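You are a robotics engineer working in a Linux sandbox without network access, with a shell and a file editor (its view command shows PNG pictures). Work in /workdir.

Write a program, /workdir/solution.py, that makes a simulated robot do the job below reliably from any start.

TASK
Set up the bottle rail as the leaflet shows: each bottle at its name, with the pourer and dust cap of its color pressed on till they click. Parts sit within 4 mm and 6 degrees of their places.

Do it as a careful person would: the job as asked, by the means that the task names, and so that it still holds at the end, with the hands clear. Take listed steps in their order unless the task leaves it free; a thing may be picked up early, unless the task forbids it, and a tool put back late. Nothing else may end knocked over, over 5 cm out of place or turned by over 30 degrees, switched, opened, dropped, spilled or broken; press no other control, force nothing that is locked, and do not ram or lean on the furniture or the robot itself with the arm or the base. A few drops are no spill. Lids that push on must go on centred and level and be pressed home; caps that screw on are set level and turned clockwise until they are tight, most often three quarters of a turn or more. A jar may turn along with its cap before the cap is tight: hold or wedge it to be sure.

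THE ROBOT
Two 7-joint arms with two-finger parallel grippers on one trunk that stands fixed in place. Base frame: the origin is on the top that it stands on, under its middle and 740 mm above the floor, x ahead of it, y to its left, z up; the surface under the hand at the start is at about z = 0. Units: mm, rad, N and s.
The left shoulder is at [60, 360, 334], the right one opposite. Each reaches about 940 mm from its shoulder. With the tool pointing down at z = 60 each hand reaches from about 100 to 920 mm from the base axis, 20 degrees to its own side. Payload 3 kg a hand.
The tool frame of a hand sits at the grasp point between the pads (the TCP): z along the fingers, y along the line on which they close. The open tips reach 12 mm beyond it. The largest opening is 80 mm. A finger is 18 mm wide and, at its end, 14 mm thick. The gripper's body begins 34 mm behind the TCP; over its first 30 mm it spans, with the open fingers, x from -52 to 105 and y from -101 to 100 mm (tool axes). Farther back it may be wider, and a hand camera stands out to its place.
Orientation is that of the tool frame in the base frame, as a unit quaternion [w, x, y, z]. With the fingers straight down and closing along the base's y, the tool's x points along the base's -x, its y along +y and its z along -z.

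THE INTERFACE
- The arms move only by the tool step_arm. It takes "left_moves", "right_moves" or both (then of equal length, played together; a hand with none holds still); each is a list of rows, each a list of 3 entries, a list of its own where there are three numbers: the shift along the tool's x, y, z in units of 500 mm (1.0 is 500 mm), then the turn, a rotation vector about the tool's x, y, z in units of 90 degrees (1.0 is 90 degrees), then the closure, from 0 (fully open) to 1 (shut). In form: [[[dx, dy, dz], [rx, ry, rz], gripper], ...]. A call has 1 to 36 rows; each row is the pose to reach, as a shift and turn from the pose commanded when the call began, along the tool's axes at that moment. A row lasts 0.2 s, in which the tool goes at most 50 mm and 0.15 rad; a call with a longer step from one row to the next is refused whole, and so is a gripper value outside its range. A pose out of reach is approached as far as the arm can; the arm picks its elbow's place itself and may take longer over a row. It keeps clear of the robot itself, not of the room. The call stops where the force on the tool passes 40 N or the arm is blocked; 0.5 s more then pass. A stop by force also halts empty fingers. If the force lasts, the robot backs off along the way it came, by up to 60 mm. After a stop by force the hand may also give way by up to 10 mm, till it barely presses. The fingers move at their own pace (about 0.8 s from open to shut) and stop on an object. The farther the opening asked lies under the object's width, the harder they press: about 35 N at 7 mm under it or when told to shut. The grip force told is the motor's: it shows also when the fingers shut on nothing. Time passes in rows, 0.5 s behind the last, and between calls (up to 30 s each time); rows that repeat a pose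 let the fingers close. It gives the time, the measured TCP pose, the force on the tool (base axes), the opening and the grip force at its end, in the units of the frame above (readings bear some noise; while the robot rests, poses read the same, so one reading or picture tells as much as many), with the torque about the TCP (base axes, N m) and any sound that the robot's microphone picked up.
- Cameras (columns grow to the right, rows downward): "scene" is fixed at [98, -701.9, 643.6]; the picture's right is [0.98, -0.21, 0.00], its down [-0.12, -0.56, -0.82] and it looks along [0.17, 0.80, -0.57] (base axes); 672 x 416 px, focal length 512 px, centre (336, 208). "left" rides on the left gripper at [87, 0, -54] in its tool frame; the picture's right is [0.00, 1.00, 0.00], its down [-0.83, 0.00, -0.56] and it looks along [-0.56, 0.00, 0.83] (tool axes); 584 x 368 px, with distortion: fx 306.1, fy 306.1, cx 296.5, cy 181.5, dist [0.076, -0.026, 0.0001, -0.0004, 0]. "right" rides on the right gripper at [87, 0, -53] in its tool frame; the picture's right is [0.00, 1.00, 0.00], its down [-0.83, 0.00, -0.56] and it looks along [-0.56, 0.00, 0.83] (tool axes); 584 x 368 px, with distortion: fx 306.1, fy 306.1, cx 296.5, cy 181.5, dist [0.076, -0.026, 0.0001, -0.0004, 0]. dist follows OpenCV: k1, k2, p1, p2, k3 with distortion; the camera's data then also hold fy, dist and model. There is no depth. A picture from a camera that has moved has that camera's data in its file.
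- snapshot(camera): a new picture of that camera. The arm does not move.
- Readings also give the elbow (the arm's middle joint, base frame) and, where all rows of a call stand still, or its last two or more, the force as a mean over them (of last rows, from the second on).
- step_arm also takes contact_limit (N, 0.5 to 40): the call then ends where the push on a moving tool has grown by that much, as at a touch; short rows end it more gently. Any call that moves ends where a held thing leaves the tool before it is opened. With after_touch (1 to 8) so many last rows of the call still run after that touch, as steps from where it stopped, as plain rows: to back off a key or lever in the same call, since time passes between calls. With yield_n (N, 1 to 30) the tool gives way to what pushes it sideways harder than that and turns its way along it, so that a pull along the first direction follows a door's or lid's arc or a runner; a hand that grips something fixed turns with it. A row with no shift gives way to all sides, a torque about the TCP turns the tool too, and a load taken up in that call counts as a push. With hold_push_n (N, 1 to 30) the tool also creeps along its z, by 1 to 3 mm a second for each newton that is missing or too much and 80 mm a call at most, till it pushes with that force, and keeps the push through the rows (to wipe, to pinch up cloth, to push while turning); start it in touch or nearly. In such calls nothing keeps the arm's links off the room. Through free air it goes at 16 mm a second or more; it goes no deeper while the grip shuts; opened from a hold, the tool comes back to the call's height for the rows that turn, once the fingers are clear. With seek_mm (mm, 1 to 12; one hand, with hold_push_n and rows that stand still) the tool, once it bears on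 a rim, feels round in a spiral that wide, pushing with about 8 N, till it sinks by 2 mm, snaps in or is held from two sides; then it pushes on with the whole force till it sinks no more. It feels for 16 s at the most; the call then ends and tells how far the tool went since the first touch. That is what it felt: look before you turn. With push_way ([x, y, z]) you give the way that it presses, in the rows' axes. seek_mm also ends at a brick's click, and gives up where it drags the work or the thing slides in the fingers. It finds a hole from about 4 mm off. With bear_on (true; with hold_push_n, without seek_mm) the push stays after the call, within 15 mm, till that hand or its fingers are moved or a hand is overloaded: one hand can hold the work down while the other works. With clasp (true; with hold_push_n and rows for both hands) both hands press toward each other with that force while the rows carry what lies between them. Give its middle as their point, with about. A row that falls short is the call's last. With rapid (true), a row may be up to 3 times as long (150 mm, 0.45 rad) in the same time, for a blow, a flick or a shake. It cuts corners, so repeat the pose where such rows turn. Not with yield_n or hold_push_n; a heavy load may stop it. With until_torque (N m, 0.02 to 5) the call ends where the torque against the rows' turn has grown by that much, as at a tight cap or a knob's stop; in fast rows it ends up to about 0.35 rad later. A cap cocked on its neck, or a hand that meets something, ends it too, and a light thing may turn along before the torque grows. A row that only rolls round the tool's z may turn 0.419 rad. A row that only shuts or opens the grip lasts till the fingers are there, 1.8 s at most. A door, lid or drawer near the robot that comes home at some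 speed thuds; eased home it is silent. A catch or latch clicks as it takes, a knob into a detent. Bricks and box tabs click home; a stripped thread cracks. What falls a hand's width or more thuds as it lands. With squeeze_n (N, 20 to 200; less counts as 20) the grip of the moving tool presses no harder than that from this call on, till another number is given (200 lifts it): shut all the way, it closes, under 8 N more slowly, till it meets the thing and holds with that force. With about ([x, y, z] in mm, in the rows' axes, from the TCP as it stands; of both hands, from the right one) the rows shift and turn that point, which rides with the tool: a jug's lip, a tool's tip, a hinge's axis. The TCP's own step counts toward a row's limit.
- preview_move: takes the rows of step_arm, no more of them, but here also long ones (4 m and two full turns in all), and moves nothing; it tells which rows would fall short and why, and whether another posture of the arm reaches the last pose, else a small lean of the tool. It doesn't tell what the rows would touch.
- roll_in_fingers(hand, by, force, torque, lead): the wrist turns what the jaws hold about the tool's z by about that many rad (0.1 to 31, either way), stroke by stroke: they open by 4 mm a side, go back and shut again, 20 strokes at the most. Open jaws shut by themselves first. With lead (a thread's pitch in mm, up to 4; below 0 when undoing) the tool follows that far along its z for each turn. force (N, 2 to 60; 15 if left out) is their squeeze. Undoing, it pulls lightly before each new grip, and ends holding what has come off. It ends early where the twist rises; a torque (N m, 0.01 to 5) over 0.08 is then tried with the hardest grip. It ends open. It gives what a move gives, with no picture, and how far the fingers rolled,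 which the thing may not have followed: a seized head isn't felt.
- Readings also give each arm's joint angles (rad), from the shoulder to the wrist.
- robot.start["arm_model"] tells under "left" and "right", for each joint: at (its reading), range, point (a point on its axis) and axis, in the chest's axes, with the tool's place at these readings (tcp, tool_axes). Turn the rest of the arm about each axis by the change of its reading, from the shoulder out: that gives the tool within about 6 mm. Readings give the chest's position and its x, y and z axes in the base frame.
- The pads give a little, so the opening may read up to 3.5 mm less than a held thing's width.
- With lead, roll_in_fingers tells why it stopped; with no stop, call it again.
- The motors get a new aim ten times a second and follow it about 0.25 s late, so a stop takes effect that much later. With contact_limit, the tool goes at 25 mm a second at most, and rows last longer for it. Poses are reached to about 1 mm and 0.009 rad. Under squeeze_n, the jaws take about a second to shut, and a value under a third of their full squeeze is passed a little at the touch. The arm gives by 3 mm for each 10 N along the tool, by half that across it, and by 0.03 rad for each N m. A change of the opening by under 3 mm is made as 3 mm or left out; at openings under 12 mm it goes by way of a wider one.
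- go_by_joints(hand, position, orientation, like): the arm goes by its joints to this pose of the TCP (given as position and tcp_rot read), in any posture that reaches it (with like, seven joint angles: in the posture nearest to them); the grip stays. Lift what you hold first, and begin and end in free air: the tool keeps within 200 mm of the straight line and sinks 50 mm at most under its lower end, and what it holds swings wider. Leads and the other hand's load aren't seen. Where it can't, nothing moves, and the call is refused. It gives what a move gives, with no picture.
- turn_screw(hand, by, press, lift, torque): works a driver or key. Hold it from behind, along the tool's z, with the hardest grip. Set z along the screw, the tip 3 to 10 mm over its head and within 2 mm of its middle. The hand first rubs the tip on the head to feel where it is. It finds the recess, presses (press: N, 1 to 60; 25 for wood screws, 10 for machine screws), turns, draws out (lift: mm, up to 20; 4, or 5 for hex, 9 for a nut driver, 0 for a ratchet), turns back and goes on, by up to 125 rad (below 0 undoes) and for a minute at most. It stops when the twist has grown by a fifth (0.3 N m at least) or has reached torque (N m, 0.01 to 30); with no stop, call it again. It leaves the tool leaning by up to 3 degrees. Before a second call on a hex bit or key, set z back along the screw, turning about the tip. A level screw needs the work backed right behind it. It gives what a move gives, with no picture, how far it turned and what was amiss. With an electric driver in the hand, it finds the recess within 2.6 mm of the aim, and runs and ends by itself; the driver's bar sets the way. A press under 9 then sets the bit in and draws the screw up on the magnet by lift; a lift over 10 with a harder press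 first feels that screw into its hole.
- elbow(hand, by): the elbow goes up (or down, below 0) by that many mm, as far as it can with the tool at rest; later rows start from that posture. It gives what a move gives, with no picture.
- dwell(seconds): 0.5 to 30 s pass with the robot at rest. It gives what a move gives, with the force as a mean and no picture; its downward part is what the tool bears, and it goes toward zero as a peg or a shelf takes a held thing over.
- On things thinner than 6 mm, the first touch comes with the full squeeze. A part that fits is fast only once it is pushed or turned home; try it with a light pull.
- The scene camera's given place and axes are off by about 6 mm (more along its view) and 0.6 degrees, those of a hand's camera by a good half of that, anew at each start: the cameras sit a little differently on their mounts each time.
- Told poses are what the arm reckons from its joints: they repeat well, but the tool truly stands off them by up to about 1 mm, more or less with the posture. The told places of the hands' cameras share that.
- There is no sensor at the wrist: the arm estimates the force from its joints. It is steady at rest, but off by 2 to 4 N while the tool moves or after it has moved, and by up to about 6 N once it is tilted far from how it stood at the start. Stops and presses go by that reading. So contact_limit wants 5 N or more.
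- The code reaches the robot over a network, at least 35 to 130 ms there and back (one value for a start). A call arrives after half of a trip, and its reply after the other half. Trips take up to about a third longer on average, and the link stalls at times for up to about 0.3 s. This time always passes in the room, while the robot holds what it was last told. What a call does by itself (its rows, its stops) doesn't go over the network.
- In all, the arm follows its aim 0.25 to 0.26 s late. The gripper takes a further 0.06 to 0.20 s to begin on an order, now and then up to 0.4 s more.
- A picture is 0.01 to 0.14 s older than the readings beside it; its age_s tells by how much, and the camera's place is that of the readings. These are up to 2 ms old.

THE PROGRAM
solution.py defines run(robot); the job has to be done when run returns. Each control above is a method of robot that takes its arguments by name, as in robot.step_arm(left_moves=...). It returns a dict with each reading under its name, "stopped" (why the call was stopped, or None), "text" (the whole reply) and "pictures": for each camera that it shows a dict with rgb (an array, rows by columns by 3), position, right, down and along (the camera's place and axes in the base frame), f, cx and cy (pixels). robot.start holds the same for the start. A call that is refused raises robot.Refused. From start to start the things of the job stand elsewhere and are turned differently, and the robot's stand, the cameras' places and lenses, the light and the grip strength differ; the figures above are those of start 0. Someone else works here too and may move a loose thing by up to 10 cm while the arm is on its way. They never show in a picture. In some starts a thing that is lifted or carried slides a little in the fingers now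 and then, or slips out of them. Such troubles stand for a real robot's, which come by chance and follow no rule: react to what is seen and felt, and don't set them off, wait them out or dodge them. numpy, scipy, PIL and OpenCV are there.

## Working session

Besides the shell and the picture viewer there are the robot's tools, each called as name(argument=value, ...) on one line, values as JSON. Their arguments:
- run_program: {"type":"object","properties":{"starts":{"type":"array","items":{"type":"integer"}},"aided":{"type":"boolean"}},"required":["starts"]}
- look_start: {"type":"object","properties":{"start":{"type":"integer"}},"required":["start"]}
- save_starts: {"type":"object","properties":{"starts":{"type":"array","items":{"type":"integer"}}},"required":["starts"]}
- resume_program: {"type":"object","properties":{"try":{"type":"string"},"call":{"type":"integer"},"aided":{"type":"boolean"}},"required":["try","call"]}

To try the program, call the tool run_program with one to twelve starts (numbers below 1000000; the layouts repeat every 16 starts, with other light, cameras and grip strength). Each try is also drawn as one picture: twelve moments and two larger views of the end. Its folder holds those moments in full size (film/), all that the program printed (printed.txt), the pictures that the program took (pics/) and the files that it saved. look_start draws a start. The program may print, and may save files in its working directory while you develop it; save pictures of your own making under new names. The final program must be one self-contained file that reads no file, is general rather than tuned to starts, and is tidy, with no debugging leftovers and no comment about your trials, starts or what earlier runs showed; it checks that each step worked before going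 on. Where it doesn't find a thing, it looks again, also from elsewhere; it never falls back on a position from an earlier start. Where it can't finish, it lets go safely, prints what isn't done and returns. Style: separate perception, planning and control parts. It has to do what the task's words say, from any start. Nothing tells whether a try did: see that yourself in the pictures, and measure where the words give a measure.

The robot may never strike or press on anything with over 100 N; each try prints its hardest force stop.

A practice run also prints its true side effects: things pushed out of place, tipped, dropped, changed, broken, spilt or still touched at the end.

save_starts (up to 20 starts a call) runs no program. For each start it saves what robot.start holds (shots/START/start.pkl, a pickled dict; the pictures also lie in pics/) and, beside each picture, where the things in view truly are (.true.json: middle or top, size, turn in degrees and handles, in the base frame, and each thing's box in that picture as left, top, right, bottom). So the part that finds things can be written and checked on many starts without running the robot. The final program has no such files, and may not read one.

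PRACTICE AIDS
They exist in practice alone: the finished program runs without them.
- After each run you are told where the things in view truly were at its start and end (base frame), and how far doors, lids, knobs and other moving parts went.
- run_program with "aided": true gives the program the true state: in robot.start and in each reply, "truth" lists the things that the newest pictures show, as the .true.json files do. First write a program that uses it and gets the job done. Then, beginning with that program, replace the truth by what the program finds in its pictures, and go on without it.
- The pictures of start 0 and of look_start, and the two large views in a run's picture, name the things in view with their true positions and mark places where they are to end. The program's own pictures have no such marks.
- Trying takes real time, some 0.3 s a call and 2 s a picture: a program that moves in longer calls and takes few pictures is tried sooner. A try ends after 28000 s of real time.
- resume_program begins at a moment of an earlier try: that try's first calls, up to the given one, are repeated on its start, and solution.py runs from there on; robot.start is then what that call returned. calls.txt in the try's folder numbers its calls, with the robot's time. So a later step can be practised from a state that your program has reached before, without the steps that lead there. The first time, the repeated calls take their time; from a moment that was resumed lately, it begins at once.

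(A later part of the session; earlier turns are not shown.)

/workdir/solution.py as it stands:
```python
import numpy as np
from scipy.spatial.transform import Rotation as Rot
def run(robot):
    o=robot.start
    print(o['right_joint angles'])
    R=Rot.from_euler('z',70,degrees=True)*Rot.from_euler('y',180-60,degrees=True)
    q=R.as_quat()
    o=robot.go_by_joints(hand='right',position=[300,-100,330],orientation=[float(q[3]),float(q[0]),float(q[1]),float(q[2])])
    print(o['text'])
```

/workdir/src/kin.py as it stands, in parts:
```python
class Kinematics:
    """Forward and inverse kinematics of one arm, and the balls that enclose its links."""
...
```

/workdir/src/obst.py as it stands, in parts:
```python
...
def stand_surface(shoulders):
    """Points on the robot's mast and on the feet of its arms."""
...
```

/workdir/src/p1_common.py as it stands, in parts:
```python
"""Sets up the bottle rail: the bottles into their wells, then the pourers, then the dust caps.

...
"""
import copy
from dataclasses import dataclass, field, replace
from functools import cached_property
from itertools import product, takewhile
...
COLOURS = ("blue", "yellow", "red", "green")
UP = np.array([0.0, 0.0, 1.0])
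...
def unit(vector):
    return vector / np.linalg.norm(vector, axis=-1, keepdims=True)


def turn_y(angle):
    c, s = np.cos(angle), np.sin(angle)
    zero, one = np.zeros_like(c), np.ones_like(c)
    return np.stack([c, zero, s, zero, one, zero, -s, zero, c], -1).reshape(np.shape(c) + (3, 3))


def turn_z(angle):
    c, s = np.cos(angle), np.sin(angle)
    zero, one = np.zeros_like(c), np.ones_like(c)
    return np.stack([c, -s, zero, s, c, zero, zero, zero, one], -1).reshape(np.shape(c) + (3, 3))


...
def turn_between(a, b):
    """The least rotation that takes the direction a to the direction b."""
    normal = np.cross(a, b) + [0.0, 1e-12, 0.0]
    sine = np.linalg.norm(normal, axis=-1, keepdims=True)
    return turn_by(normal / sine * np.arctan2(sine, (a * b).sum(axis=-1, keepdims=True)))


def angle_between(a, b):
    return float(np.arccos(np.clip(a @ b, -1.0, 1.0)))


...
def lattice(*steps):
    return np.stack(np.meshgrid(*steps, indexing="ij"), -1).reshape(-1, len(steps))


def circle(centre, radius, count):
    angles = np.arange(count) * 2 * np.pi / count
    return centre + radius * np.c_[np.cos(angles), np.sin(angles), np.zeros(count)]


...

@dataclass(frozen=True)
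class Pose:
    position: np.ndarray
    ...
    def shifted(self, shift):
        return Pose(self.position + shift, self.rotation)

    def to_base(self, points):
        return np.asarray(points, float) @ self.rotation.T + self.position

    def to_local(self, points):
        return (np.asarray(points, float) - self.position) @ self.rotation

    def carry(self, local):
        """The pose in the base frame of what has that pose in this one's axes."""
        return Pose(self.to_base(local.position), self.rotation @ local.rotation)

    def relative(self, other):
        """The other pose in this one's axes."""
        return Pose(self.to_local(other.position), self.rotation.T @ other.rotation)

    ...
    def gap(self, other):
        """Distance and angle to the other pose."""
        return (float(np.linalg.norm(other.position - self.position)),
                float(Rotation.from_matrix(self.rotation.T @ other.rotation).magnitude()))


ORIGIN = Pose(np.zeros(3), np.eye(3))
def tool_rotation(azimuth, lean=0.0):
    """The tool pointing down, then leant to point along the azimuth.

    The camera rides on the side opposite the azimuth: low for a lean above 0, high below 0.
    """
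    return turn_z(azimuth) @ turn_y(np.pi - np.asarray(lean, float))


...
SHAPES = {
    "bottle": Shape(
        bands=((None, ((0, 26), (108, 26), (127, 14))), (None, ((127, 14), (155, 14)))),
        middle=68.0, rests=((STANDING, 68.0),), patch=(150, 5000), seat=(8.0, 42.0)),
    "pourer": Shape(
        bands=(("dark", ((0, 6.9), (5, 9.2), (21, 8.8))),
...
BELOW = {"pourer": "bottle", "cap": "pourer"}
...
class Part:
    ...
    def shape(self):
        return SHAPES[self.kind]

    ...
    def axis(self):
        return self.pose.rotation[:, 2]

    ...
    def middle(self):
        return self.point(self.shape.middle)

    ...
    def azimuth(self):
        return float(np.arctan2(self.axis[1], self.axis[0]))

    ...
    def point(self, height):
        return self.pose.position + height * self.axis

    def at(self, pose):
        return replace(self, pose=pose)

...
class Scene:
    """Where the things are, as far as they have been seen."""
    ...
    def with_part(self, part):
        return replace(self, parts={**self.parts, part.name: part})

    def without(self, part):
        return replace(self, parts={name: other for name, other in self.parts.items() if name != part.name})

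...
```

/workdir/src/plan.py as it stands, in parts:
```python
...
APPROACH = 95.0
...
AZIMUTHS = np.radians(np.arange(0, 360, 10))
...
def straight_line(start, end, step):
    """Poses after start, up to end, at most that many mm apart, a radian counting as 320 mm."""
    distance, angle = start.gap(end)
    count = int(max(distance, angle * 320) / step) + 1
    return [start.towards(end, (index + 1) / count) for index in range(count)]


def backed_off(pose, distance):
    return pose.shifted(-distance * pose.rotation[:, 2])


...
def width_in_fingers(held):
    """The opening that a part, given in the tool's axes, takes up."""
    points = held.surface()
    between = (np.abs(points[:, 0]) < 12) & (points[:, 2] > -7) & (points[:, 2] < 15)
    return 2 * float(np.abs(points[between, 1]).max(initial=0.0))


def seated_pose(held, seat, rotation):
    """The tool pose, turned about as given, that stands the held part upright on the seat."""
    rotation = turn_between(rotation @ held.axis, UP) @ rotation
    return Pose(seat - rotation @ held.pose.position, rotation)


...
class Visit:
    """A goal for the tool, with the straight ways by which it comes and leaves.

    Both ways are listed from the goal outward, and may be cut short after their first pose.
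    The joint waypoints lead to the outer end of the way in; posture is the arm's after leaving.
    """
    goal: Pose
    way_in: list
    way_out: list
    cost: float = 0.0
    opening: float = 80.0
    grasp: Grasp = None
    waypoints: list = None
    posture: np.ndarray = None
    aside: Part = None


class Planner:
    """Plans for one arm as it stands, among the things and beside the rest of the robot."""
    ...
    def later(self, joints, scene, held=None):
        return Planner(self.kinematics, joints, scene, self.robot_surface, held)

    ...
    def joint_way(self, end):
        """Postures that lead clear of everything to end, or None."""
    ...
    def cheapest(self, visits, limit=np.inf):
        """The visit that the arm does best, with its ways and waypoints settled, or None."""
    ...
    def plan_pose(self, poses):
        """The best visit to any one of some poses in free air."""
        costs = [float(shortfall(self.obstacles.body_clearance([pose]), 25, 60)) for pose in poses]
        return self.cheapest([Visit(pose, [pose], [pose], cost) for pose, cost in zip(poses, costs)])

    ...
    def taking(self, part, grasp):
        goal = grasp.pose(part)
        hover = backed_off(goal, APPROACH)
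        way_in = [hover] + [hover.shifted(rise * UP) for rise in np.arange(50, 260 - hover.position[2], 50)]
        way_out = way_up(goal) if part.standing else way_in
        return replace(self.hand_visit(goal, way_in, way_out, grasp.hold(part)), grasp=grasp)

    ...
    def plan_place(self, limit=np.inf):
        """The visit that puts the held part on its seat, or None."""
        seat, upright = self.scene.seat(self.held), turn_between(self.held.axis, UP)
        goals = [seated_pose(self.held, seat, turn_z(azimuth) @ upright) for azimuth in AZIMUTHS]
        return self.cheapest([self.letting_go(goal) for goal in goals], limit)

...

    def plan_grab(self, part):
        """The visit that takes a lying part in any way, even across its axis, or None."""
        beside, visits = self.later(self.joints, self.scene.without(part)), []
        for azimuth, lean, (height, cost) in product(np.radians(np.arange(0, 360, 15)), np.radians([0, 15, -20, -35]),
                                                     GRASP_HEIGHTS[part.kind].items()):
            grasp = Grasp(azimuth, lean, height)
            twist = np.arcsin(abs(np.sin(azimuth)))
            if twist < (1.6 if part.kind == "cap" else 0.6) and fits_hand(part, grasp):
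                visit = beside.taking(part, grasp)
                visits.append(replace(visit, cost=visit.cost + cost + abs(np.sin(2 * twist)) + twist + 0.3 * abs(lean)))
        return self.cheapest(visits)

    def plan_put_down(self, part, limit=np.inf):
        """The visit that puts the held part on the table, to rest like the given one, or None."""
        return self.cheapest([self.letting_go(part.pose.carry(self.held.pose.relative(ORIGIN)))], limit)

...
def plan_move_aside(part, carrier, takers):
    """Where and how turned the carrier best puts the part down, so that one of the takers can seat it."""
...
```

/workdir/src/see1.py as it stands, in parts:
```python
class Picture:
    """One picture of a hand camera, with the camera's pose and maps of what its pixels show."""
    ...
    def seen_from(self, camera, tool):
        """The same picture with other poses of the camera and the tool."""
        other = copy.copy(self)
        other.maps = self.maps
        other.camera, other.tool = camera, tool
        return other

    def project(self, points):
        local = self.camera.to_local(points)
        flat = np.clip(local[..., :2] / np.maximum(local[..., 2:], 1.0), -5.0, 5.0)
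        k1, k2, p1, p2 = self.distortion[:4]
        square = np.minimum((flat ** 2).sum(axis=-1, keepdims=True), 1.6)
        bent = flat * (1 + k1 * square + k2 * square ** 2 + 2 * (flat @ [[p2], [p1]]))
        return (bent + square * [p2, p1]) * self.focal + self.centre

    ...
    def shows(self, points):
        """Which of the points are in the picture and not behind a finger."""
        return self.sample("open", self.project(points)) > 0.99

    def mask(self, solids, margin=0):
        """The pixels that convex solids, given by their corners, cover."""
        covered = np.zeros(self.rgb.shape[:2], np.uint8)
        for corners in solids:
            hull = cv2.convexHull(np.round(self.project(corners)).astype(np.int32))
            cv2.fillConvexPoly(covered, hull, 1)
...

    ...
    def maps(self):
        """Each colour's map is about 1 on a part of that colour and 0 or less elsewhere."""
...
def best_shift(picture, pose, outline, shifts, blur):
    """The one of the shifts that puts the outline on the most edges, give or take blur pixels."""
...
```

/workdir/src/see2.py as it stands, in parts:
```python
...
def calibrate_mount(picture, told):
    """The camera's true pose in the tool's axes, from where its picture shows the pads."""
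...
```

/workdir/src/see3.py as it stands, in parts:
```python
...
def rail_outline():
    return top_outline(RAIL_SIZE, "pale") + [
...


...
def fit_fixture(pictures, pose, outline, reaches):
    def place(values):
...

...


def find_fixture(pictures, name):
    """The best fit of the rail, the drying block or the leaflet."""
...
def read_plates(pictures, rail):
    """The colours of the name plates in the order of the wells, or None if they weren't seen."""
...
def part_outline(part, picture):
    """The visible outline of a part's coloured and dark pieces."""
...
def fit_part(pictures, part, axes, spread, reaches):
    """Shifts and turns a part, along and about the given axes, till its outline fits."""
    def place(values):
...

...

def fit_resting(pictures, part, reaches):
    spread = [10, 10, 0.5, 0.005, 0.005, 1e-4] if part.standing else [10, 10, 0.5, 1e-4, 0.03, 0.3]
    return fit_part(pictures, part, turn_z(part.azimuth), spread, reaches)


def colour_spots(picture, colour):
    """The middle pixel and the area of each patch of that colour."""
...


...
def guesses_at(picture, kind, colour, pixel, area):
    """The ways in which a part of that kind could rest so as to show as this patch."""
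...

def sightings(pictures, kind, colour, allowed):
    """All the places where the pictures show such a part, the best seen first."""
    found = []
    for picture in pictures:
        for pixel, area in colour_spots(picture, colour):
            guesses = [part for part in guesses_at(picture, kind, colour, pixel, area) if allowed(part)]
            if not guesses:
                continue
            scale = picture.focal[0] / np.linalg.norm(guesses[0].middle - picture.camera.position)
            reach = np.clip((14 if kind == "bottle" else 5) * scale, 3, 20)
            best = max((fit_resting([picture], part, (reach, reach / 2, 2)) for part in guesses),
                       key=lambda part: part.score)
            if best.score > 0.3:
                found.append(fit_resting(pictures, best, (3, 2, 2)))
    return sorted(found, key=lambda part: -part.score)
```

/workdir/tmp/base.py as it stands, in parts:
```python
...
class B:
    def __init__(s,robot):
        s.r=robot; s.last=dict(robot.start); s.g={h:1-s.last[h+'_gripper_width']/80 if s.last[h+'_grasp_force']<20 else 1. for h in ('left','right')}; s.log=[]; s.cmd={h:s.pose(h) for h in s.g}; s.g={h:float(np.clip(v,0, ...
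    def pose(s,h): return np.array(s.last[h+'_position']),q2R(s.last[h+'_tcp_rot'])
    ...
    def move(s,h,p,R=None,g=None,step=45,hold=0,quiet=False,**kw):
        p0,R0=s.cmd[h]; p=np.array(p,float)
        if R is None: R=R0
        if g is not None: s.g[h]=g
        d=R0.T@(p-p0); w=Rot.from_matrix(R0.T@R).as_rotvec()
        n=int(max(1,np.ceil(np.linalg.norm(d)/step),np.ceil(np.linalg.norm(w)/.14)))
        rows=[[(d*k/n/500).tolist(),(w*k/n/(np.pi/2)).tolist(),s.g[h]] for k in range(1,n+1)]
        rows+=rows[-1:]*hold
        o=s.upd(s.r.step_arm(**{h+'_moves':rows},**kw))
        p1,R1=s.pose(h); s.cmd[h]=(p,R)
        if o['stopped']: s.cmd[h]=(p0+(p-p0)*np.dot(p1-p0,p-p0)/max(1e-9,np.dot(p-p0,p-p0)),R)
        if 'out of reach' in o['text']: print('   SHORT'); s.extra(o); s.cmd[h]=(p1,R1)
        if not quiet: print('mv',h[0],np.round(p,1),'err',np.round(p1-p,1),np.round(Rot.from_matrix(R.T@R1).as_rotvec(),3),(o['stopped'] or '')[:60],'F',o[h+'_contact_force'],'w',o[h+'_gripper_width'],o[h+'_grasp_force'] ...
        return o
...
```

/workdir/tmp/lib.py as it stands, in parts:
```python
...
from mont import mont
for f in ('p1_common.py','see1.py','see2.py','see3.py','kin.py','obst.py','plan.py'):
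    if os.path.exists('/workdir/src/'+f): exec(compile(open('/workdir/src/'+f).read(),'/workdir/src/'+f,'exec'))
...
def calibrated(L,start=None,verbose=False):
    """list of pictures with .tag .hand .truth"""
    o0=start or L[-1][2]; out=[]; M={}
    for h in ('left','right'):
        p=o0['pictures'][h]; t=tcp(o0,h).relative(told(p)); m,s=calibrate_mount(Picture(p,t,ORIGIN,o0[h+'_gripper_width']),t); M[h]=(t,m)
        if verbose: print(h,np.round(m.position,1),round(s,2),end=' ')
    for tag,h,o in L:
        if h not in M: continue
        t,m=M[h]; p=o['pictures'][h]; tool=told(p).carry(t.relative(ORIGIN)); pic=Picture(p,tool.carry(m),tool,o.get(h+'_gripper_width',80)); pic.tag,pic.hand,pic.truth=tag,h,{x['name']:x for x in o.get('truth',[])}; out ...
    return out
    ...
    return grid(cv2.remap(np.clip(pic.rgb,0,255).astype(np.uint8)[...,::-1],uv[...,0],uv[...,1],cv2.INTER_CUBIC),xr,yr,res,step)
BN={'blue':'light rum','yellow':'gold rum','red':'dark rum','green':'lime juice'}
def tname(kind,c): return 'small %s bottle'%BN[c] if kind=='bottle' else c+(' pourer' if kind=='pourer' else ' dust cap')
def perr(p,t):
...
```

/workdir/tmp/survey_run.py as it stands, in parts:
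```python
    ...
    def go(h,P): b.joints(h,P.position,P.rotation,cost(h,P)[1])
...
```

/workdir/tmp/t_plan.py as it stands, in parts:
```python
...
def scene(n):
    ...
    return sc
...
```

```bash
cd /workdir; grep -h -i "heard" runs/00[3-7]*/printed.txt | sort | uniq -c | head; cat tmp/survey_run.py; python3 - <<'E'
s=open('src/see1.py').read()
s=s.replace('''    def project(self, points):''','''    def behind(self, parts):
        """The same picture with what these parts cover marked as hidden."""
        other = copy.copy(self)
        covered = self.mask([part.surface() for part in parts], 2)
        other.maps = {**self.maps, "open": self.maps["open"] * ~covered}
        return other

    def project(self, points):''')
open('src/see1.py','w').write(s)
s=open('src/see3.py').read()
a=s.index("def sightings(")
s=s[:a]+'''def sightings(picture, kind, colour, allowed):
    """All the places where the picture shows something like such a part."""
    for pixel, area in colour_spots(picture, colour):
        guesses = [part for part in guesses_at(picture, kind, colour, pixel, area) if allowed(part)]
        if guesses:
            reaches = reaches_for(picture, guesses[0], 14 if kind == "bottle" else 5)
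            yield max((fit_resting([picture], part, reaches) for part in guesses), key=lambda part: part.score)
'''
s=s.replace('''def fit_resting(''','''def reaches_for(picture, part, millimetres):
    """Narrowing search widths in pixels, for a part that may be so far from its supposed place."""
    reach = np.clip(millimetres * picture.focal[0] / np.linalg.norm(part.middle - picture.camera.position), 3, 24)
    return reach, reach / 2, max(reach / 4, 2), 2


def fit_resting(''')
open('src/see3.py','w').write(s)
E
cat > src/see4.py <<'E'
SEEN = 0.4
SEEN_WELL = 0.6


def in_sight(eye, target, tree, short_by=15.0):
    """Whether the line from the eye to the target passes clear of the tree's points."""
    length = np.linalg.norm(target - eye)
    line = target + np.arange(short_by, length, 4.0)[:, None] * (eye - target) / length
    return not np.isfinite(tree.query(line, distance_upper_bound=7.5)[0]).any()


def on_line_of_sight(picture, part, other):
    """Whether the other part covers the pixel at which this one's middle would show."""
    if picture.camera.to_local(other.middle)[2] < 20:
        return False
    hull = cv2.convexHull(picture.project(other.surface()).astype(np.float32))
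    return cv2.pointPolygonTest(hull, tuple(map(float, picture.project(part.middle))), True) > -2


def tracked(picture, part):
    """Fits of a part at its last known place and, for a bottle, wherever its outline suits best."""
    starts = [part]
    if part.kind == "bottle":
        steps = np.arange(-120, 121, 4.0)
        shift = best_shift(picture, part.pose, part_outline(part, picture), lattice(steps, steps, [0.0]), 2.5)
        starts.append(part.at(part.pose.shifted(shift)))
    return [fit_resting([picture], start, reaches_for(picture, start, 6)) for start in starts]


def find_parts(pictures, scene, wanted, within=np.inf):
    """The best sighting of each wanted (kind, colour), no farther than that from its last place."""
    fixtures = cKDTree(np.concatenate(replace(scene, block=None, parts={}).surface()))
    candidates = []
    for (kind, colour), picture in product(wanted, pictures):
        known = scene.parts.get(f"{colour} {kind}")

        def allowed(part):
            return (np.abs(part.middle[:2]).max() < 900
                    and (known is None or np.linalg.norm((part.middle - known.middle)[:2]) < within)
                    and in_sight(picture.camera.position, part.middle, fixtures))

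        parts = list(sightings(picture, kind, colour, allowed))
        if known and picture.shows(known.middle):
            parts += [part for part in tracked(picture, known) if allowed(part)]
        for part in parts:
            if part.score > SEEN:
                jointly = fit_resting(pictures, part, (3, 2, 2)) if len(pictures) > 1 else part
                candidates.append((replace(jointly, score=(part.score + jointly.score) / 2), picture))

    names, found = {f"{colour} {kind}" for kind, colour in wanted}, {}
    others = [part for name, part in scene.parts.items() if name not in names]
    for part, picture in sorted(candidates, key=lambda entry: -entry[0].score):
        rivals = [other for other in others + list(found.values()) if other.kind != part.kind or other.colour != part.colour]
        if part.score > SEEN and part.name not in found and not any(
                on_line_of_sight(picture, part, other) if other.colour == part.colour
                else part.kind == other.kind == "bottle" and np.linalg.norm(part.middle - other.middle) < 40
                for other in rivals):
            found[part.name] = part
    return found


def measure_held(picture, held):
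    """The held part in the tool's axes, as the picture shows it. It may have slid or turned."""
    picture = picture.seen_from(picture.tool.relative(picture.camera), ORIGIN)
    spread, best = [4, 0.7, 4, 0.04, 0.15, 0.04], None
    for slide, turn in sorted(product((0, -7, 7), (0, -0.25, 0.25, -0.55, 0.55)),
                              key=lambda start: abs(start[0]) / 20 + abs(start[1])):
        start = held.at(Pose(ORIGIN.position, turn_y(turn)).carry(held.pose.shifted(slide * held.axis)))
        fit = fit_part([picture], start, np.eye(3), spread, reaches_for(picture, start, 5))
        if best is None or fit.score > best.score + 0.05:
            best = fit
        if best.score > 0.75:
            break
    return best


def measure_seated(picture, part):
    """A part that stands in the rail or on another, at the place where the picture shows it."""
    return fit_part([picture], part, np.eye(3), [3, 3, 0.7, 0.003, 0.003, 1e-4], reaches_for(picture, part, 5))


def measure_rail(pictures, rail):
    return fit_fixture(pictures, rail, rail_outline(), (10, 5, 3, 2))
E
cat > src/ctl.py <<'E'
class Mishap(Exception):
    """A step did not go as it should."""


class Link:
    """The calls to the robot, its latest readings, and the count of clicks that it has heard."""

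    def __init__(self, robot):
        self.robot, self.readings, self.clicks = robot, dict(robot.start), 0

    def call(self, control, **arguments):
        try:
            reply = getattr(self.robot, control)(**arguments)
        except self.robot.Refused as refusal:
            raise Mishap(f"a move was refused: {refusal}") from refusal
        self.readings.update(reply)
        self.clicks += "snap" in str(reply.get("heard"))
        return reply


def told_camera(shot):
    axes = np.transpose([shot["right"], shot["down"], shot["along"]])
    return Pose(np.array(shot["position"], float), Rotation.from_matrix(axes).as_matrix())


class Arm:
    """One arm with its gripper and its camera."""

    FULL_OPENING = 80.0
    CAP_OPENING = 11.5

    def __init__(self, link, hand):
        self.link, self.hand = link, hand
        self.kinematics = Kinematics(link.readings["arm_model"][hand], np.array(link.readings["chest position"]))
        self.aim, self.asked_opening, self.held = self.tool, self.FULL_OPENING, None
        shot = link.readings["pictures"][hand]
        self.told_mount = self.mount = self.tool.relative(told_camera(shot))
        self.calibrated = False
        self.calibrate(Picture(shot, self.mount, ORIGIN, self.opening))

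        side = np.sign(self.kinematics.shoulder[1])
        rest = Pose(self.kinematics.shoulder + [270, 200 * side, 110], tool_rotation(0.5 * side))
        postures = self.kinematics.postures(rest)
        self.home = postures[np.abs(postures[:, [2, 4]]).sum(axis=1).argmin()]

    def reading(self, name):
        return np.array(self.link.readings[f"{self.hand}_{name}"], float)

    @property
    def tool(self):
        return Pose(self.reading("position"), Rotation.from_quat(np.roll(self.reading("tcp_rot"), -1)).as_matrix())

    @property
    def joints(self):
        return self.reading("joint angles")

    @property
    def opening(self):
        return float(self.reading("gripper_width"))

    @property
    def at_home(self):
        return np.abs(self.joints - self.home).max() < 0.2

    @property
    def carried(self):
        """The held part in the base frame."""
        return self.held.at(self.tool.carry(self.held.pose))

    # ---- Camera

    def calibrate(self, picture):
        mount, support = calibrate_mount(picture, self.told_mount)
        if support > 0.65:
            self.mount, self.calibrated = mount, True

    def look(self):
        self.link.call("dwell", seconds=0.5)
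        shot = self.link.call("snapshot", camera=self.hand)["pictures"][self.hand]
        tool = told_camera(shot).carry(self.told_mount.relative(ORIGIN))
        if not self.calibrated and self.held is None:
            self.calibrate(Picture(shot, self.mount, ORIGIN, self.opening))
        return Picture(shot, tool.carry(self.mount), tool, self.opening)

    # ---- Moves

    def step(self, poses, **options):
        """Sends the poses as rows. Returns whether the tool got to the last."""
        rows = [[(local.position / 500).tolist(),
                 (Rotation.from_matrix(local.rotation).as_rotvec() / (np.pi / 2)).tolist(),
                 1 - self.asked_opening / self.FULL_OPENING] for local in map(self.aim.relative, poses)]
        reply = self.link.call("step_arm", **{f"{self.hand}_moves": rows}, **options)
        return self.arrived(poses[-1], reply)

    def arrived(self, pose, reply):
        distance, angle = pose.gap(self.tool)
        there = not reply["stopped"] and distance < 4 and angle < 0.06
        self.aim = pose if there else self.tool
        if self.held and not self.grips():
            name, self.held = self.held.name, None
            raise Mishap(f"the {name} slipped out of the fingers")
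        return there

    def move(self, *corners):
        """Goes along straight lines through free air."""
        corners = [self.aim, *corners]
        poses = [pose for a, b in zip(corners, corners[1:]) for pose in straight_line(a, b, 30)]
        for first in range(0, len(poses), 30):
            if not self.step(poses[first:first + 30]):
                raise Mishap(f"the {self.hand} arm stopped short")

    def feel_to(self, pose, limit):
        """Goes slowly straight to the pose till the push grows by limit. Returns the way left."""
        self.step(straight_line(self.aim, pose, 8)[:36], contact_limit=limit)
        return pose.gap(self.tool)[0]

    def travel(self, waypoints):
        """Goes by its joints through the postures."""
        for joints in waypoints:
            pose = self.kinematics.pose(joints)
            quaternion = np.roll(Rotation.from_matrix(pose.rotation).as_quat(), 1)
            reply = self.link.call("go_by_joints", hand=self.hand, position=pose.position.tolist(),
                                   orientation=quaternion.tolist(), like=joints.tolist())
            if not self.arrived(pose, reply):
                raise Mishap(f"the {self.hand} arm stopped short")

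    def come(self, visit):
        """Goes to the near end of the visit's way in."""
        self.travel(visit.waypoints)
        if len(visit.way_in) > 1:
            self.move(visit.way_in[0])

    # ---- Gripper

    def set_opening(self, opening):
        if abs(opening - self.asked_opening) > 0.5:
            self.asked_opening = opening
            self.step([self.aim])

    def grips(self):
        return self.opening > 3 and self.reading("grasp_force") > 0.7

    def take_hold(self, part):
        """Shuts the fingers on the part; on a cap, which is soft, only till they feel it."""
        held = part.at(self.tool.relative(part.pose))
        if part.kind == "cap":
            opening = width_in_fingers(held)
            while opening > self.CAP_OPENING and self.reading("grasp_force") < 1.5:
                opening = opening - 4 if opening > self.CAP_OPENING + 7 else self.CAP_OPENING
                self.set_opening(opening)
        else:
            self.set_opening(0.0)
        if not self.grips():
            raise Mishap(f"the fingers missed the {part.name}")
        self.held = held.at(held.pose.shifted([0.0, -held.middle[1], 0.0]))

    def let_go(self, opening):
        self.held = None
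        self.set_opening(opening)
E
cat > src/job.py <<'E'
# Views that together cover the table: the hand, the camera's place and the place that it looks at.
SURVEY = (
    ("right", (285, -300, 470), (300, -300, 0)),
    ("right", (295, 0, 470), (310, 0, 0)),
    ("right", (385, -150, 495), (540, -110, 0)),
    ("left", (290, 230, 560), (310, 230, 0)),
    ("left", (390, 315, 540), (540, 290, 0)),
    ("left", (290, 480, 560), (310, 480, 0)),
)
WIDER_SURVEY = (
    ("right", (430, -380, 480), (560, -420, 0)),
    ("right", (330, -150, 450), (140, -130, 0)),
    ("left", (330, 130, 450), (140, 130, 0)),
    ("left", (450, 480, 520), (540, 540, 0)),
)
FIXTURE_SUPPORT = {"rail": 0.35, "leaflet": 0.3, "block": 0.34}
PARTS = [(kind, colour) for kind in SHAPES for colour in COLOURS]
MOST_TRIES = 8
TOUCH = 8.0
PRESSES = (22.0, 32.0)
NEAR = 38.0


class Job:
    """The job, step by step. One arm works at a time, while the other waits at its home."""

    def __init__(self, robot):
        self.link = Link(robot)
        self.arms = {hand: Arm(self.link, hand) for hand in ("right", "left")}
        self.stand = stand_surface([arm.kinematics.shoulder for arm in self.arms.values()])
        self.scene = Scene()
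        self.seated, self.lost = set(), set()
        self.tries, self.moved_aside = Counter(), Counter()

    # ---- Sharing the room

    def other(self, arm):
        return next(other for other in self.arms.values() if other is not arm)

    def planner(self, arm, other_at_home=True):
        other = self.other(arm)
        surface = other.kinematics.surface(other.home if other_at_home else other.joints)
        return Planner(arm.kinematics, arm.joints, self.scene, np.vstack([self.stand, surface]), arm.held)

    def go_home(self, arm):
        if not arm.at_home:
            waypoints = self.planner(arm, other_at_home=False).joint_way(arm.home)
            if not waypoints:
                raise Mishap(f"the {arm.hand} arm has no free way home")
            arm.travel(waypoints)

    def come(self, arm, visit):
        self.go_home(self.other(arm))
        arm.come(visit)

    # ---- Looking

    def view(self, eye, target, arms=None, azimuths=AZIMUTHS[::3]):
        """Pictures of the target from that place: one, or none if no arm gets its camera there."""
        eye, target = np.array(eye, float), np.array(target, float)
        for arm in arms or sorted(self.arms.values(), key=lambda arm: -eye[1] * arm.kinematics.shoulder[1]):
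            visit = self.planner(arm).plan_pose([viewing_pose(eye, target, azimuth, arm.mount) for azimuth in azimuths])
            if visit:
                self.come(arm, visit)
                arm.set_opening(arm.FULL_OPENING)
                return [arm.look()]
        return []

    def survey(self, views):
        return [picture for hand, eye, target in views
                for picture in self.view(eye, target, [self.arms[hand]], (0.0, np.pi))]

    def find_fixtures(self, pictures):
        fits = {name: find_fixture(pictures, name) for name in FIXTURE_SUPPORT}
        poses = {name: fit.pose for name, fit in fits.items() if fit.support > FIXTURE_SUPPORT[name]}
        self.scene = replace(self.scene, **poses)
        return len(poses) == len(fits)

    def note(self, found):
        self.scene = replace(self.scene, parts={**self.scene.parts, **found})
        self.lost -= set(found)

    def loose(self):
        return [(kind, colour) for kind, colour in PARTS if f"{colour} {kind}" not in self.seated]

    def read_rail(self, pictures):
        """Looks at the rail from its sides, till it is measured from near and its names are read."""
        for (along, aside, height), side in product(((0, 190, 330), (0, 110, 380), (-120, 200, 300), (120, 200, 300)),
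                                                    (1, -1)):
            rail = self.scene.rail
            side *= np.sign(rail.rotation[:2, 1] @ [-1, -1])
            views = self.view(rail.to_base([along, side * aside, height]), rail.to_base(30 * UP))
            fit = measure_rail(views, rail)
            if fit.support > FIXTURE_SUPPORT["rail"]:
                pictures = pictures + views
                self.scene = replace(self.scene, rail=fit.pose, plates=read_plates(pictures, fit.pose))
                if self.scene.plates:
                    return
        raise Mishap("the names on the rail could not be read")

    def get_to_know_the_table(self):
        for arm in self.arms.values():
            arm.move(arm.aim.shifted([-30.0, 0.0, max(420 - arm.aim.position[2], 0.0)]))
        pictures = self.survey(SURVEY)
        if not self.find_fixtures(pictures):
            pictures += self.survey(WIDER_SURVEY)
            self.find_fixtures(pictures)
        if self.scene.rail is None or self.scene.leaflet is None:
            raise Mishap("the rail or the leaflet was not found")
        self.note(find_parts(pictures, self.scene, PARTS))
        self.lost = {f"{colour} {kind}" for kind, colour in PARTS} - set(self.scene.parts)
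        if self.lost:
            self.note(find_parts(pictures + self.survey(WIDER_SURVEY), self.scene, PARTS))
        self.read_rail(pictures)

    def search(self, kind, colour):
        """Looks for a loose part: round its last known place, then all over the table."""
        name = f"{colour} {kind}"
        last = self.scene.parts.get(name)
        views = [(None, eye, target) for _, eye, target in SURVEY + WIDER_SURVEY]
        if last:
            spot = last.middle * [1, 1, 0]
            views.sort(key=lambda view: np.linalg.norm(view[2] - spot))
            views[:0] = [(None, spot + offset, spot) for offset in ((40, 0, 440), (0, -130, 420), (0, 130, 420))]
        for _, eye, target in views:
            found = find_parts(self.view(eye, target), self.scene, [(kind, colour)])
            if found and found[name].score > SEEN_WELL - 0.1:
                self.note(found)
                return
        self.tries[name] += MOST_TRIES // 2
        raise Mishap(f"the {name} is nowhere to be seen")

    # ---- Taking

    def choose(self, parts):
        """The arm, part and visit to go on with, and whether the part is only to be moved aside."""
        best, limit = None, np.inf
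        arms = sorted(self.arms.values(), key=lambda arm: arm.at_home)
        planners = {arm: self.planner(arm) for arm in arms}
        for aside, arm, part in product((False, True), arms, parts):
            cost = 0.5 * arm.at_home + 0.3 * self.tries[part.name] + aside * (3.0 + 2 * self.moved_aside[part.name])
            if cost + 0.5 < limit and not (aside and part.standing):
                plan = planners[arm].plan_grab if aside else planners[arm].plan_take
                visit = plan(part, limit - cost)
                if visit:
                    best, limit = (arm, part, visit, aside), cost + visit.cost
        return best

    def sight(self, arm, part):
        """Looks at a part from over it, and notes where it and its neighbours are."""
        found = find_parts([arm.look()], self.scene, self.loose(), within=170)
        self.note({name: seen for name, seen in found.items() if seen.score > SEEN_WELL or name == part.name})
        if part.name not in found:
            self.lost.add(part.name)
            raise Mishap(f"the {part.name} is not where it was")
        return found[part.name]

    def retake_plan(self, arm, visit, planned, seen):
        """The visit fitted to where the part is now seen."""
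        distance, angle = visit.grasp.pose(planned).gap(visit.grasp.pose(seen))
        fitted = self.planner(arm).later(arm.joints, self.scene.without(seen)).taking(seen, visit.grasp)
        if distance > 15 or angle > 0.3 or angle_between(planned.axis, seen.axis) > 0.3 or not np.isfinite(fitted.cost):
            raise Mishap(f"the {seen.name} lies otherwise than planned")
        return replace(fitted, way_out=fitted.way_out[:len(visit.way_out)])

    def take(self, arm, part, visit):
        """Takes the part and lifts it. Returns it as it lay."""
        self.come(arm, visit)
        arm.set_opening(max(visit.opening, 50.0))
        seen = self.sight(arm, part)
        visit = self.retake_plan(arm, visit, part, seen)
        try:
            arm.move(backed_off(visit.goal, NEAR))
            picture = arm.look()
            closer = fit_resting([picture], seen, reaches_for(picture, seen, 5))
            if closer.score < SEEN or np.linalg.norm(closer.middle - seen.middle) > 5:
                raise Mishap(f"the {part.name} has moved")
            visit = self.retake_plan(arm, visit, seen, closer)
            arm.set_opening(visit.opening)
            arm.move(backed_off(visit.goal, NEAR - 8))
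            if arm.feel_to(visit.goal, TOUCH) > 3:
                raise Mishap(f"the fingers met something before the {part.name}")
            arm.take_hold(closer)
        except Mishap:
            arm.set_opening(max(visit.opening, arm.opening))
            arm.move(visit.way_in[0])
            raise
        self.scene = self.scene.without(part)
        arm.move(visit.way_out[0], visit.way_out[-1])
        return closer

    # ---- Placing

    def check_hold(self, arm, picture):
        """Takes over the held part's pose from the picture. Returns by how much it has turned."""
        before, seen = arm.held, measure_held(picture, arm.held)
        if seen.score > SEEN:
            arm.held = seen
        return angle_between(before.axis, arm.held.axis)

    def check_seat(self, arm, picture):
        """Takes over from the picture where the thing stands that is to receive the held part."""
        picture, held = picture.behind([arm.carried]), arm.held
        if held.kind == "bottle":
            fit = measure_rail([picture.behind(self.scene.parts.values())], self.scene.rail)
            if fit.support > SEEN_WELL and fit.points > 40:
                self.scene = replace(self.scene, rail=fit.pose)
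        else:
            below = measure_seated(picture, self.scene.parts[f"{held.colour} {BELOW[held.kind]}"])
            if below.score > SEEN_WELL:
                self.scene = self.scene.with_part(below)

    def bring_over_seat(self, arm):
        for _ in range(3):
            visit = self.planner(arm).plan_place()
            if not visit:
                break
            self.go_home(self.other(arm))
            arm.travel(visit.waypoints)
            if self.check_hold(arm, arm.look()) < 0.2:
                return visit
        raise Mishap(f"the {arm.held.name} cannot be put on as it is held")

    def line_up(self, arm):
        """Brings the held part upright just over its seat. Returns the tool's pose for seating it."""
        goal = seated_pose(arm.held, self.scene.seat(arm.held), arm.aim.rotation)
        hover = (arm.held.shape.seat[1] + 12) * UP
        for _ in range(4):
            above = goal.shifted(hover)
            arm.move(above.shifted(max(arm.aim.position[2] - above.position[2], 0.0) * UP), above)
            picture = arm.look()
            self.check_hold(arm, picture)
            self.check_seat(arm, picture)
            goal = seated_pose(arm.held, self.scene.seat(arm.held), arm.aim.rotation)
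            distance, angle = above.gap(goal.shifted(hover))
            if distance < 4 and angle < 0.08:
                break
        return goal, hover

    def push_home(self, arm, goal):
        """Lowers the held part onto its seat. Returns whether it is home."""
        clicks = self.link.clicks
        if arm.held.kind == "bottle":
            return arm.feel_to(goal.shifted(-5 * UP), TOUCH) < 11
        if arm.feel_to(goal.shifted(3 * UP), TOUCH) < 7:
            for force in PRESSES:
                arm.feel_to(goal.shifted(-8 * UP), force)
                if self.link.clicks > clicks:
                    break
        return self.link.clicks > clicks

    def seat(self, arm):
        """Puts the held part on its seat and lets go."""
        visit = self.bring_over_seat(arm)
        for offset in [np.zeros(3), np.zeros(3), *circle(np.zeros(3), 3.0, 4)]:
            goal, hover = self.line_up(arm)
            arm.move(goal.shifted(hover + offset))
            if self.push_home(arm, goal.shifted(offset)):
                break
            arm.move(goal.shifted(hover + offset))
        else:
            arm.move(goal.shifted(APPROACH * UP))
            raise Mishap(f"the {arm.held.name} does not go home")
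        part = arm.held.at(Pose(self.scene.seat(arm.held), np.eye(3)))
        self.scene = self.scene.with_part(part)
        self.seated.add(part.name)
        arm.let_go(visit.opening)
        arm.move(arm.aim.shifted(30 * UP))
        seen = measure_seated(arm.look(), part)
        if seen.score > SEEN:
            self.scene = self.scene.with_part(seen)
        arm.move(goal.shifted(visit.way_out[-1].position - visit.goal.position))

    def put_down(self, arm, part):
        """Puts the held part down, to rest like the given one."""
        visit = self.planner(arm).plan_put_down(part)
        if not visit:
            raise Mishap(f"the {part.name} cannot be put down")
        self.come(arm, visit)
        arm.move(visit.goal.shifted(30 * UP))
        arm.feel_to(visit.goal, TOUCH)
        self.scene = self.scene.with_part(part)
        arm.let_go(max(visit.opening, arm.opening + 8))
        arm.move(visit.way_out[-1])

    # ---- The steps of the leaflet

    def handle(self, arm, part, visit, aside):
        """Takes a part to its seat or aside. If that fails while it is held, puts it back."""
        try:
            part = self.take(arm, part, visit)
            if aside:
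                self.moved_aside[part.name] += 1
                takers = [self.planner(taker) for taker in self.arms.values()]
                self.put_down(arm, plan_move_aside(part, self.planner(arm), takers) or part)
            else:
                self.seat(arm)
                print(f"The {part.name} is in place.")
        except Mishap:
            if arm.held:
                self.put_down(arm, part)
            elif part.name not in self.scene.parts:
                self.scene = self.scene.with_part(part.at(Pose(arm.tool.position * [1, 1, 0], part.pose.rotation)))
                self.lost.add(part.name)
            raise

    def pending(self, kind):
        """The colours whose part of that kind can go on next."""
        return [colour for colour in COLOURS
                if f"{colour} {kind}" not in self.seated and self.tries[f"{colour} {kind}"] < MOST_TRIES
                and (kind == "bottle" or f"{colour} {BELOW[kind]}" in self.seated)]

    def set_all(self, kind):
        while self.pending(kind):
            try:
                for colour in self.pending(kind):
                    if f"{colour} {kind}" in self.lost:
                        self.tries[f"{colour} {kind}"] += 1
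                        self.search(kind, colour)
                choice = self.choose([self.scene.parts[f"{colour} {kind}"] for colour in self.pending(kind)])
                if not choice:
                    print(f"No arm can get at the remaining {kind}s.")
                    return
                self.tries[choice[1].name] += 1
                self.handle(*choice)
            except Mishap as mishap:
                print(f"Trying again: {mishap}.")

    def finish(self):
        for arm in sorted(self.arms.values(), key=lambda arm: arm.at_home):
            self.go_home(arm)


def run(robot):
    job = Job(robot)
    try:
        job.get_to_know_the_table()
        for kind in SHAPES:
            job.set_all(kind)
        job.finish()
    except Mishap as mishap:
        print(f"Stopped: {mishap}.")
    undone = [f"{colour} {kind}" for kind, colour in job.loose()]
    print(f"Not done: {', '.join(undone)}." if undone else "The bottle rail is set up.")
E
python3 - <<'E'
s=open('/workdir/src/plan.py').read()
s=s.replace('''@dataclass(frozen=True)
class Grasp:''','''def viewing_pose(eye, target, azimuth, mount):
    """The tool pose that puts the camera at eye, looking at the target, its top towards the azimuth."""
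    rotation = turn_between(-UP, unit(target - eye)) @ tool_rotation(azimuth) @ turn_z(-np.pi / 2)
    return Pose(eye, rotation).carry(mount.relative(ORIGIN))


@dataclass(frozen=True)
class Grasp:''')
s=s.replace("def plan_grab(self, part):","def plan_grab(self, part, limit=np.inf):").replace('''abs(lean)))
        return self.cheapest(visits)''','''abs(lean)))
        return self.cheapest(visits, limit)''')
s=s.replace("    aside: Part = None\n","")
open('/workdir/src/plan.py','w').write(s)
s=open('/workdir/src/p1_common.py').read().replace("import copy\n","import copy\nfrom collections import Counter\n"); open('/workdir/src/p1_common.py','w').write(s)
s=open('/workdir/tmp/lib.py').read().replace("'see3.py','kin.py','obst.py','plan.py'","'see3.py','see4.py','kin.py','obst.py','plan.py','ctl.py','job.py'"); open('/workdir/tmp/lib.py','w').write(s)
E
cat tmp/plan.out
```

```text
      1    >> ['heard: snap', "stopped in row 1 (right hand): the force on the tool changed by as much as was asked; the commanded pose now lies on the row's line, as far along as the tool got"] ['stopped', 'text', 'heard', 'stopped in row 1 (right hand)', 'truth', 'pictures']
      1    HEARD snap
      2    HEARD thud
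def camera_pose(target,dist,az,el):
    az,el=np.radians(az),np.radians(el)
    R=tool_rotation(az,np.radians(56)-el)
    return Pose(np.array(target)-direction(az,-el)*dist-R@[87,0,-54],R)
def run(robot):
    import io,contextlib
    with contextlib.redirect_stdout(io.StringIO()): run2(robot)
def run2(robot):
    b=B(robot); T={}
    K={h:Kinematics(robot.start['arm_model'][h],np.array(robot.start['chest position'])) for h in ('left','right')}
    def cost(h,P):
        k=K[h]; Q=k.postures(P); q0=np.array(b.last[h+'_joint angles'])
        if not len(Q): return 99,None
        c=np.linalg.norm(Q-q0,axis=1)*.3+np.abs(Q[:,2])*.5+3*np.maximum(0,.4-k.limit_margin(Q))+np.maximum(0,40-k.self_clearance(k.balls(Q)))/20
        return c.min(),Q[c.argmin()]
    def go(h,P): b.joints(h,P.position,P.rotation,cost(h,P)[1])
    def snap(h,tag):
        o=b.snap(h,tag)
        for t in o['truth']: T[t['name']]=t
    for h in K:
        p,R=b.pose(h); b.move(h,[p[0]-30,p[1],420],R)
    go('left',Pose(np.array([330.,560,440]),tool_rotation(.5)))
    for v in (((300,-300,0),470,0,88),((310,0,0),470,0,88),((540,-110,0),520,15,72)):
        go('right',camera_pose(*v)); snap('right','survey')
    rng=np.random.default_rng(int(robot.start['left_position'][0]))
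    small=[t for n,t in T.items() if ('pourer' in n or 'cap' in n) and 220<t['centre'][0]<430 and t['centre'][1]<-120]
    for t in [small[i] for i in rng.permutation(len(small))[:2]]:
        R=tool_rotation(rng.uniform(-.5,.5),rng.uniform(-.5,0)); c=np.array(t['centre'])
        P=Pose(c-R[:,2]*110,R)
        if cost('right',P)[0]>2.5 or cost('right',P.shifted(UP*220))[0]>2.5: continue
        go('right',P.shifted(UP*220)); b.move('right',P.position,R); snap('right','hover'); b.move('right',P.position+UP*220,R)
    go('right',Pose(np.array([330.,-560,440]),tool_rotation(-.5)))
    for v in (((310,480,0),560,0,88),((310,230,0),560,0,88),((540,290,0),560,-10,74)):
        go('left',camera_pose(*v)); snap('left','survey')
    r=T['bottle rail']; c=np.array(r['centre']); n=direction(np.radians(r['yaw']-90))
    for s in (1,-1):
        eye=c+s*n*170+UP*430; al=unit(c-eye); best=[]
        for a in np.arange(0,6.28,.3):
            R=turn_between(-UP,al)@tool_rotation(a,np.radians(56-90)); P=Pose(eye-R@[87,0,-54],R); best.append((cost('left',P)[0],a,P))
        k,_,P=min(best)
        if k<3: go('left',P); snap('left','rail')
    bs=[t for n,t in T.items() if 'bottle' in n and 'rail' not in n and 330<t['centre'][0]<480]
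    for t in bs[:1]:
        R=tool_rotation(rng.uniform(-.5,.5),0); c=np.array(t['centre']); P=Pose(np.array([c[0],c[1],250.]),R)
        if cost('left',P)[0]<2.5: go('left',P.shifted(UP*120)); b.move('left',P.position,R); snap('left','hover'); b.move('left',P.position+UP*120,R)
    b.log.append(('start','',robot.start))
    b.save()
 0  |ypL l0 s70 h30 o42 c4.1 w2  |ycL l-30 s64 h19 o37 c3.2 w3 |rc HARD None [278. -72.] l a270 l-35 h19 c2.4 -> [ 198. -157.] 4s+10s  72s
 1  |bp HARD 4.9 [ 432. -259.] l a0 l0 h51 c3.3 -> [ 531. -292.] 4s+5s  |rcR l-30 s64 h19 o37 c3.1 w2  82s
 2   |bc HARD None [ 104. -226.] l a345 l15 h19 c1.9 -> [ 182. -180.] 3s+7s  54s
 3    54s
```

```bash
cd /workdir; cat > tmp/dev.py <<'E'


# ---- development logging only
import pickle, time as _time, traceback
np.set_printoptions(suppress=True, linewidth=200)
_BN={'blue':'light rum','yellow':'gold rum','red':'dark rum','green':'lime juice'}
_D=dict(f=None,truth={},log=[],link=None,pic=None,t=0,n=0)
def _w(*a): print('%3d %4.0f'%(_D['n'],_D['t']),*a,file=_D['f'],flush=True)
def _tn(p): return 'small %s bottle'%_BN[p.colour] if p.kind=='bottle' else p.colour+(' pourer' if p.kind=='pourer' else ' dust cap')
def _err(p,axes=None):
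    t=_D['truth'].get(_tn(p))
    if not t: return ''
    e=p.point(p.shape.length/2)-t['centre']
    if axes is not None: e=e@axes
    return 'err %s tilt %.0f/%.0f'%(e.round(1),np.degrees(np.arccos(np.clip(p.axis[2],-1,1))),t['tilt'])+(' yaw %.0f/%.0f'%(np.degrees(p.azimuth),t['yaw']) if p.kind=='cap' and not p.standing else '')
_call=Link.call
def _logged_call(self,control,**kw):
    h=kw.get('hand') or kw.get('camera') or ('left' if 'left_moves' in kw else 'right'); q0=np.array(self.readings[h+'_joint angles']); t0=self.readings['time_s']
    try: r=_call(self,control,**kw)
    except Mishap as m: _w('  REFUSED',control,h,m,kw.get('position'),kw.get('like'),q0); raise
    _D['n']+=1; R=self.readings; _D['t']=R['time_s']; q=np.array(R[h+'_joint angles'])
    if control=='snapshot':
        old=_D['truth']; new={t['name']:t for t in r.get('truth',[])}
        _D['truth']=new; _D.setdefault('all',{})
        for n,t in new.items():
            o=_D['all'].get(n)
            if o and np.linalg.norm(np.subtract(o['centre'],t['centre']))>3 and t['centre'][2]<80: _w('  (truth moved)',n,o['centre'],'->',t['centre'],t['tilt'])
            _D['all'][n]=t
    x=(' STOP '+r['stopped'][:150] if r.get('stopped') else '')+(' HEARD '+str(r['heard']) if r.get('heard') else '')+(' OUT-OF-REACH' if 'out of reach' in r['text'] else '')
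    if control=='go_by_joints': _w('  gj',h[0],np.round(kw['position']),'dq %.2f dt %.1f off %.2f'%(np.abs(q-q0).max(),R['time_s']-t0,np.abs(q-kw['like']).max()),q.round(2),x)
    if control=='step_arm': _w('  st',h[0],len(kw[h+'_moves']),kw.get('contact_limit',''),R[h+'_position'],'F',R[h+'_contact_force'],'w',R[h+'_gripper_width'],R[h+'_grasp_force'],q.round(2),x)
    return r
Link.call=_logged_call
_look=Arm.look
def _logged_look(self):
    p=_look(self); q=copy.copy(p); q.__dict__.pop('maps',None); q.rgb=q.rgb.astype(np.uint8)
    P=lambda a:(a.position,a.rotation); T=lambda a:(a.kind,a.colour,P(a.pose),a.score); sc=_D['job'].scene
    _D['log'].append(dict(n=_D['n'],hand=self.hand,by=[f.name for f in traceback.extract_stack()[-4:-1]],rgb=q.rgb,camera=P(p.camera),tool=P(p.tool),opening=p.opening,focal=p.focal,centre=p.centre,dist=p.distortion,truth=_D['truth'],held=self.held and T(self.held),parts=[T(a) for a in sc.parts.values()],fix={k:getattr(sc,k) and P(getattr(sc,k)) for k in ('rail','block','leaflet')},plates=sc.plates,seated=set(_D['job'].seated)))
    _D['pic']=p; return p
Arm.look=_logged_look
def _wrap(name,show):
    f=globals()[name]
    def g(*a,**k):
        r=f(*a,**k); _w(name,show(r,*a)); return r
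    globals()[name]=g
_wrap('find_parts',lambda r,pics,*a:''.join('\n            %s %.2f %s'%(n,p.score,_err(p)) for n,p in r.items()))
_wrap('measure_held',lambda r,pic,h:'%s %.2f shift %s turn %.1f %s'%(r.name,r.score,(r.pose.position-h.pose.position).round(1),np.degrees(angle_between(r.axis,h.axis)),_err(r.at(pic.tool.carry(r.pose)))))
_wrap('measure_seated',lambda r,pic,p:'%s %.2f shift %s %s'%(r.name,r.score,(r.pose.position-p.pose.position).round(1),_err(r)))
_wrap('measure_rail',lambda r,pics,p:'%.2f n%d shift %s true %s got %s'%(r.support,r.points,r.values.round(2),(_D['truth'].get('bottle rail') or {}).get('centre'),r.pose.position.round(1)))
_wrap('find_fixture',lambda r,pics,n:'%s %.2f %s'%(n,r.support,r.pose.position.round(1)))
_wrap('calibrate_mount',lambda r,*a:'%.2f %s'%(r[1],r[0].position.round(1)))
_wrap('plan_move_aside',lambda r,*a:r and r.middle.round())
_choose=Job.choose
def _logged_choose(self,parts):
    t=_time.process_time(); r=_choose(self,parts)
    if r: a,p,v,s=r; _w('\n==== choose',a.hand,p.name,p.middle.round(),'aside' if s else '','az %.0f lean %.0f h %d open %.0f cost %.1f cpu %.0f'%(np.degrees(v.grasp.azimuth),np.degrees(v.grasp.lean),v.grasp.height,v.opening,v.cost,_time.process_time()-t))
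    return r
Job.choose=_logged_choose
_hold=Arm.take_hold
def _logged_hold(self,part): _w('take_hold %.2f'%part.score,_err(part)); return _hold(self,part)
Arm.take_hold=_logged_hold
_push=Job.push_home
def _logged_push(self,arm,goal): _w('push_home goal',goal.position.round(1),'slant %.0f'%np.degrees(angle_between(goal.rotation[:,2],-UP))); return _push(self,arm,goal)
Job.push_home=_logged_push
def _mishap_init(self,*a): Exception.__init__(self,*a); _w('MISHAP',*a)
Mishap.__init__=_mishap_init
_init=Job.__init__
def _job_init(self,robot): _D['job']=self; _init(self,robot)
Job.__init__=_job_init
_run=run
def run(robot):
    _D['f']=open('dev.txt','w'); t=_time.time()
    try: _run(robot)
    finally:
        pickle.dump(_D['log'],open('looks.pkl','wb')); _w('real %.0f cpu %.0f'%(_time.time()-t,_time.process_time()))
E
cat > build.sh <<'E'
#!/bin/bash
# usage: build.sh [dev]
cd /workdir
python3 - "$1" <<'P'
import sys
def head(t): return '# '+'='*86+'\n# '+t+'\n# '+'='*86+'\n\n'
r=lambda f:open('src/'+f+'.py').read().strip('\n')
def sec(t,*fs):
    b='\n\n\n'.join(map(r,fs)); return head(t)+('\n' if b.startswith(('class','def','@')) else '')+b
s='\n\n\n'.join([r('p1_common'),sec('Perception','see1','see2','see3','see4'),sec('Planning','kin','obst','plan'),sec('Control','ctl','job')])+'\n'
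if sys.argv[1]=='dev': s+=open('tmp/dev.py').read()
open('solution.py','w').write(s); compile(s,'s','exec')
P
E
chmod +x build.sh; ./build.sh dev; python3 -m pyflakes solution.py 2>&1 | head; sleep 200; cat tmp/plan.out
```

```text
python3.13: No module named pyflakes
 0  |ypL l0 s70 h30 o42 c4.1 w2  |ycL l-30 s64 h19 o37 c3.2 w3 |rc HARD None [278. -72.] l a270 l-35 h19 c2.4 -> [ 198. -157.] 4s+10s  72s
 1  |bp HARD 4.9 [ 432. -259.] l a0 l0 h51 c3.3 -> [ 531. -292.] 4s+5s  |rcR l-30 s64 h19 o37 c3.1 w2  82s
 2   |bc HARD None [ 104. -226.] l a345 l15 h19 c1.9 -> [ 182. -180.] 3s+7s  54s
 3    54s
 4   |yc HARD None [ 89. -93.] l a270 l15 h19 c2.6 -> [ 173. -125.] 3s+6s  65s
 5  |bp HARD 4.8 [ 332. -299.] l a0 l0 h51 c3.7 -> [293. 237.] 6s+19s  |rcR l0 s94 h19 o35 c3.4 w2 |yc HARD None [ 163. -110.] l a150 l-35 h19 c2.4 -> [ 195. -186.] 6s+2s  77s
 6    58s
 7  |yp HARD None [413. -10.] r a30 l-35 h38 c3.4 -> [370. 327.] 4s+11s  |gcL l0 s94 h19 o35 c3.9 w3 |rc HARD None [254.  -7.] r a15 l0 h19 c1.5 -> [219. -58.] 4s+2s  74s
 8  |bp HARD None [ 477. -234.] r a210 l0 h30 c4.6 -> [ 575. -387.] 2s+1s |rpR l-15 s77 h51 o28 c3.4 w1  |bcR l-15 s79 h19 o35 c3.4 w2 |yc HARD None [  92. -217.] l a225 l15 h19 c3.0 -> [405. 287.] 3s+3s |rc HARD None [395. -82.] r a180 l-35 h19 c1.0 -> [ 587. -405.] 3s+2s |gc HARD None [ 210. -314.] l a0 l15 h19 c0.8 -> [ 283. -338.] 2s+8s  55s
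 9   |bc HARD None [  88. -224.] l a0 l15 h19 c2.1 -> [ 182. -180.] 2s+4s  41s
10    47s
11  |yp HARD 4.9 [391. -81.] r a165 l0 h38 c2.0 -> [ 545. -282.] 3s+4s  |ycL l15 s-79 h19 o35 c3.6 w3  56s
12   |gcL l-15 s79 h19 o35 c3.3 w2  44s
```

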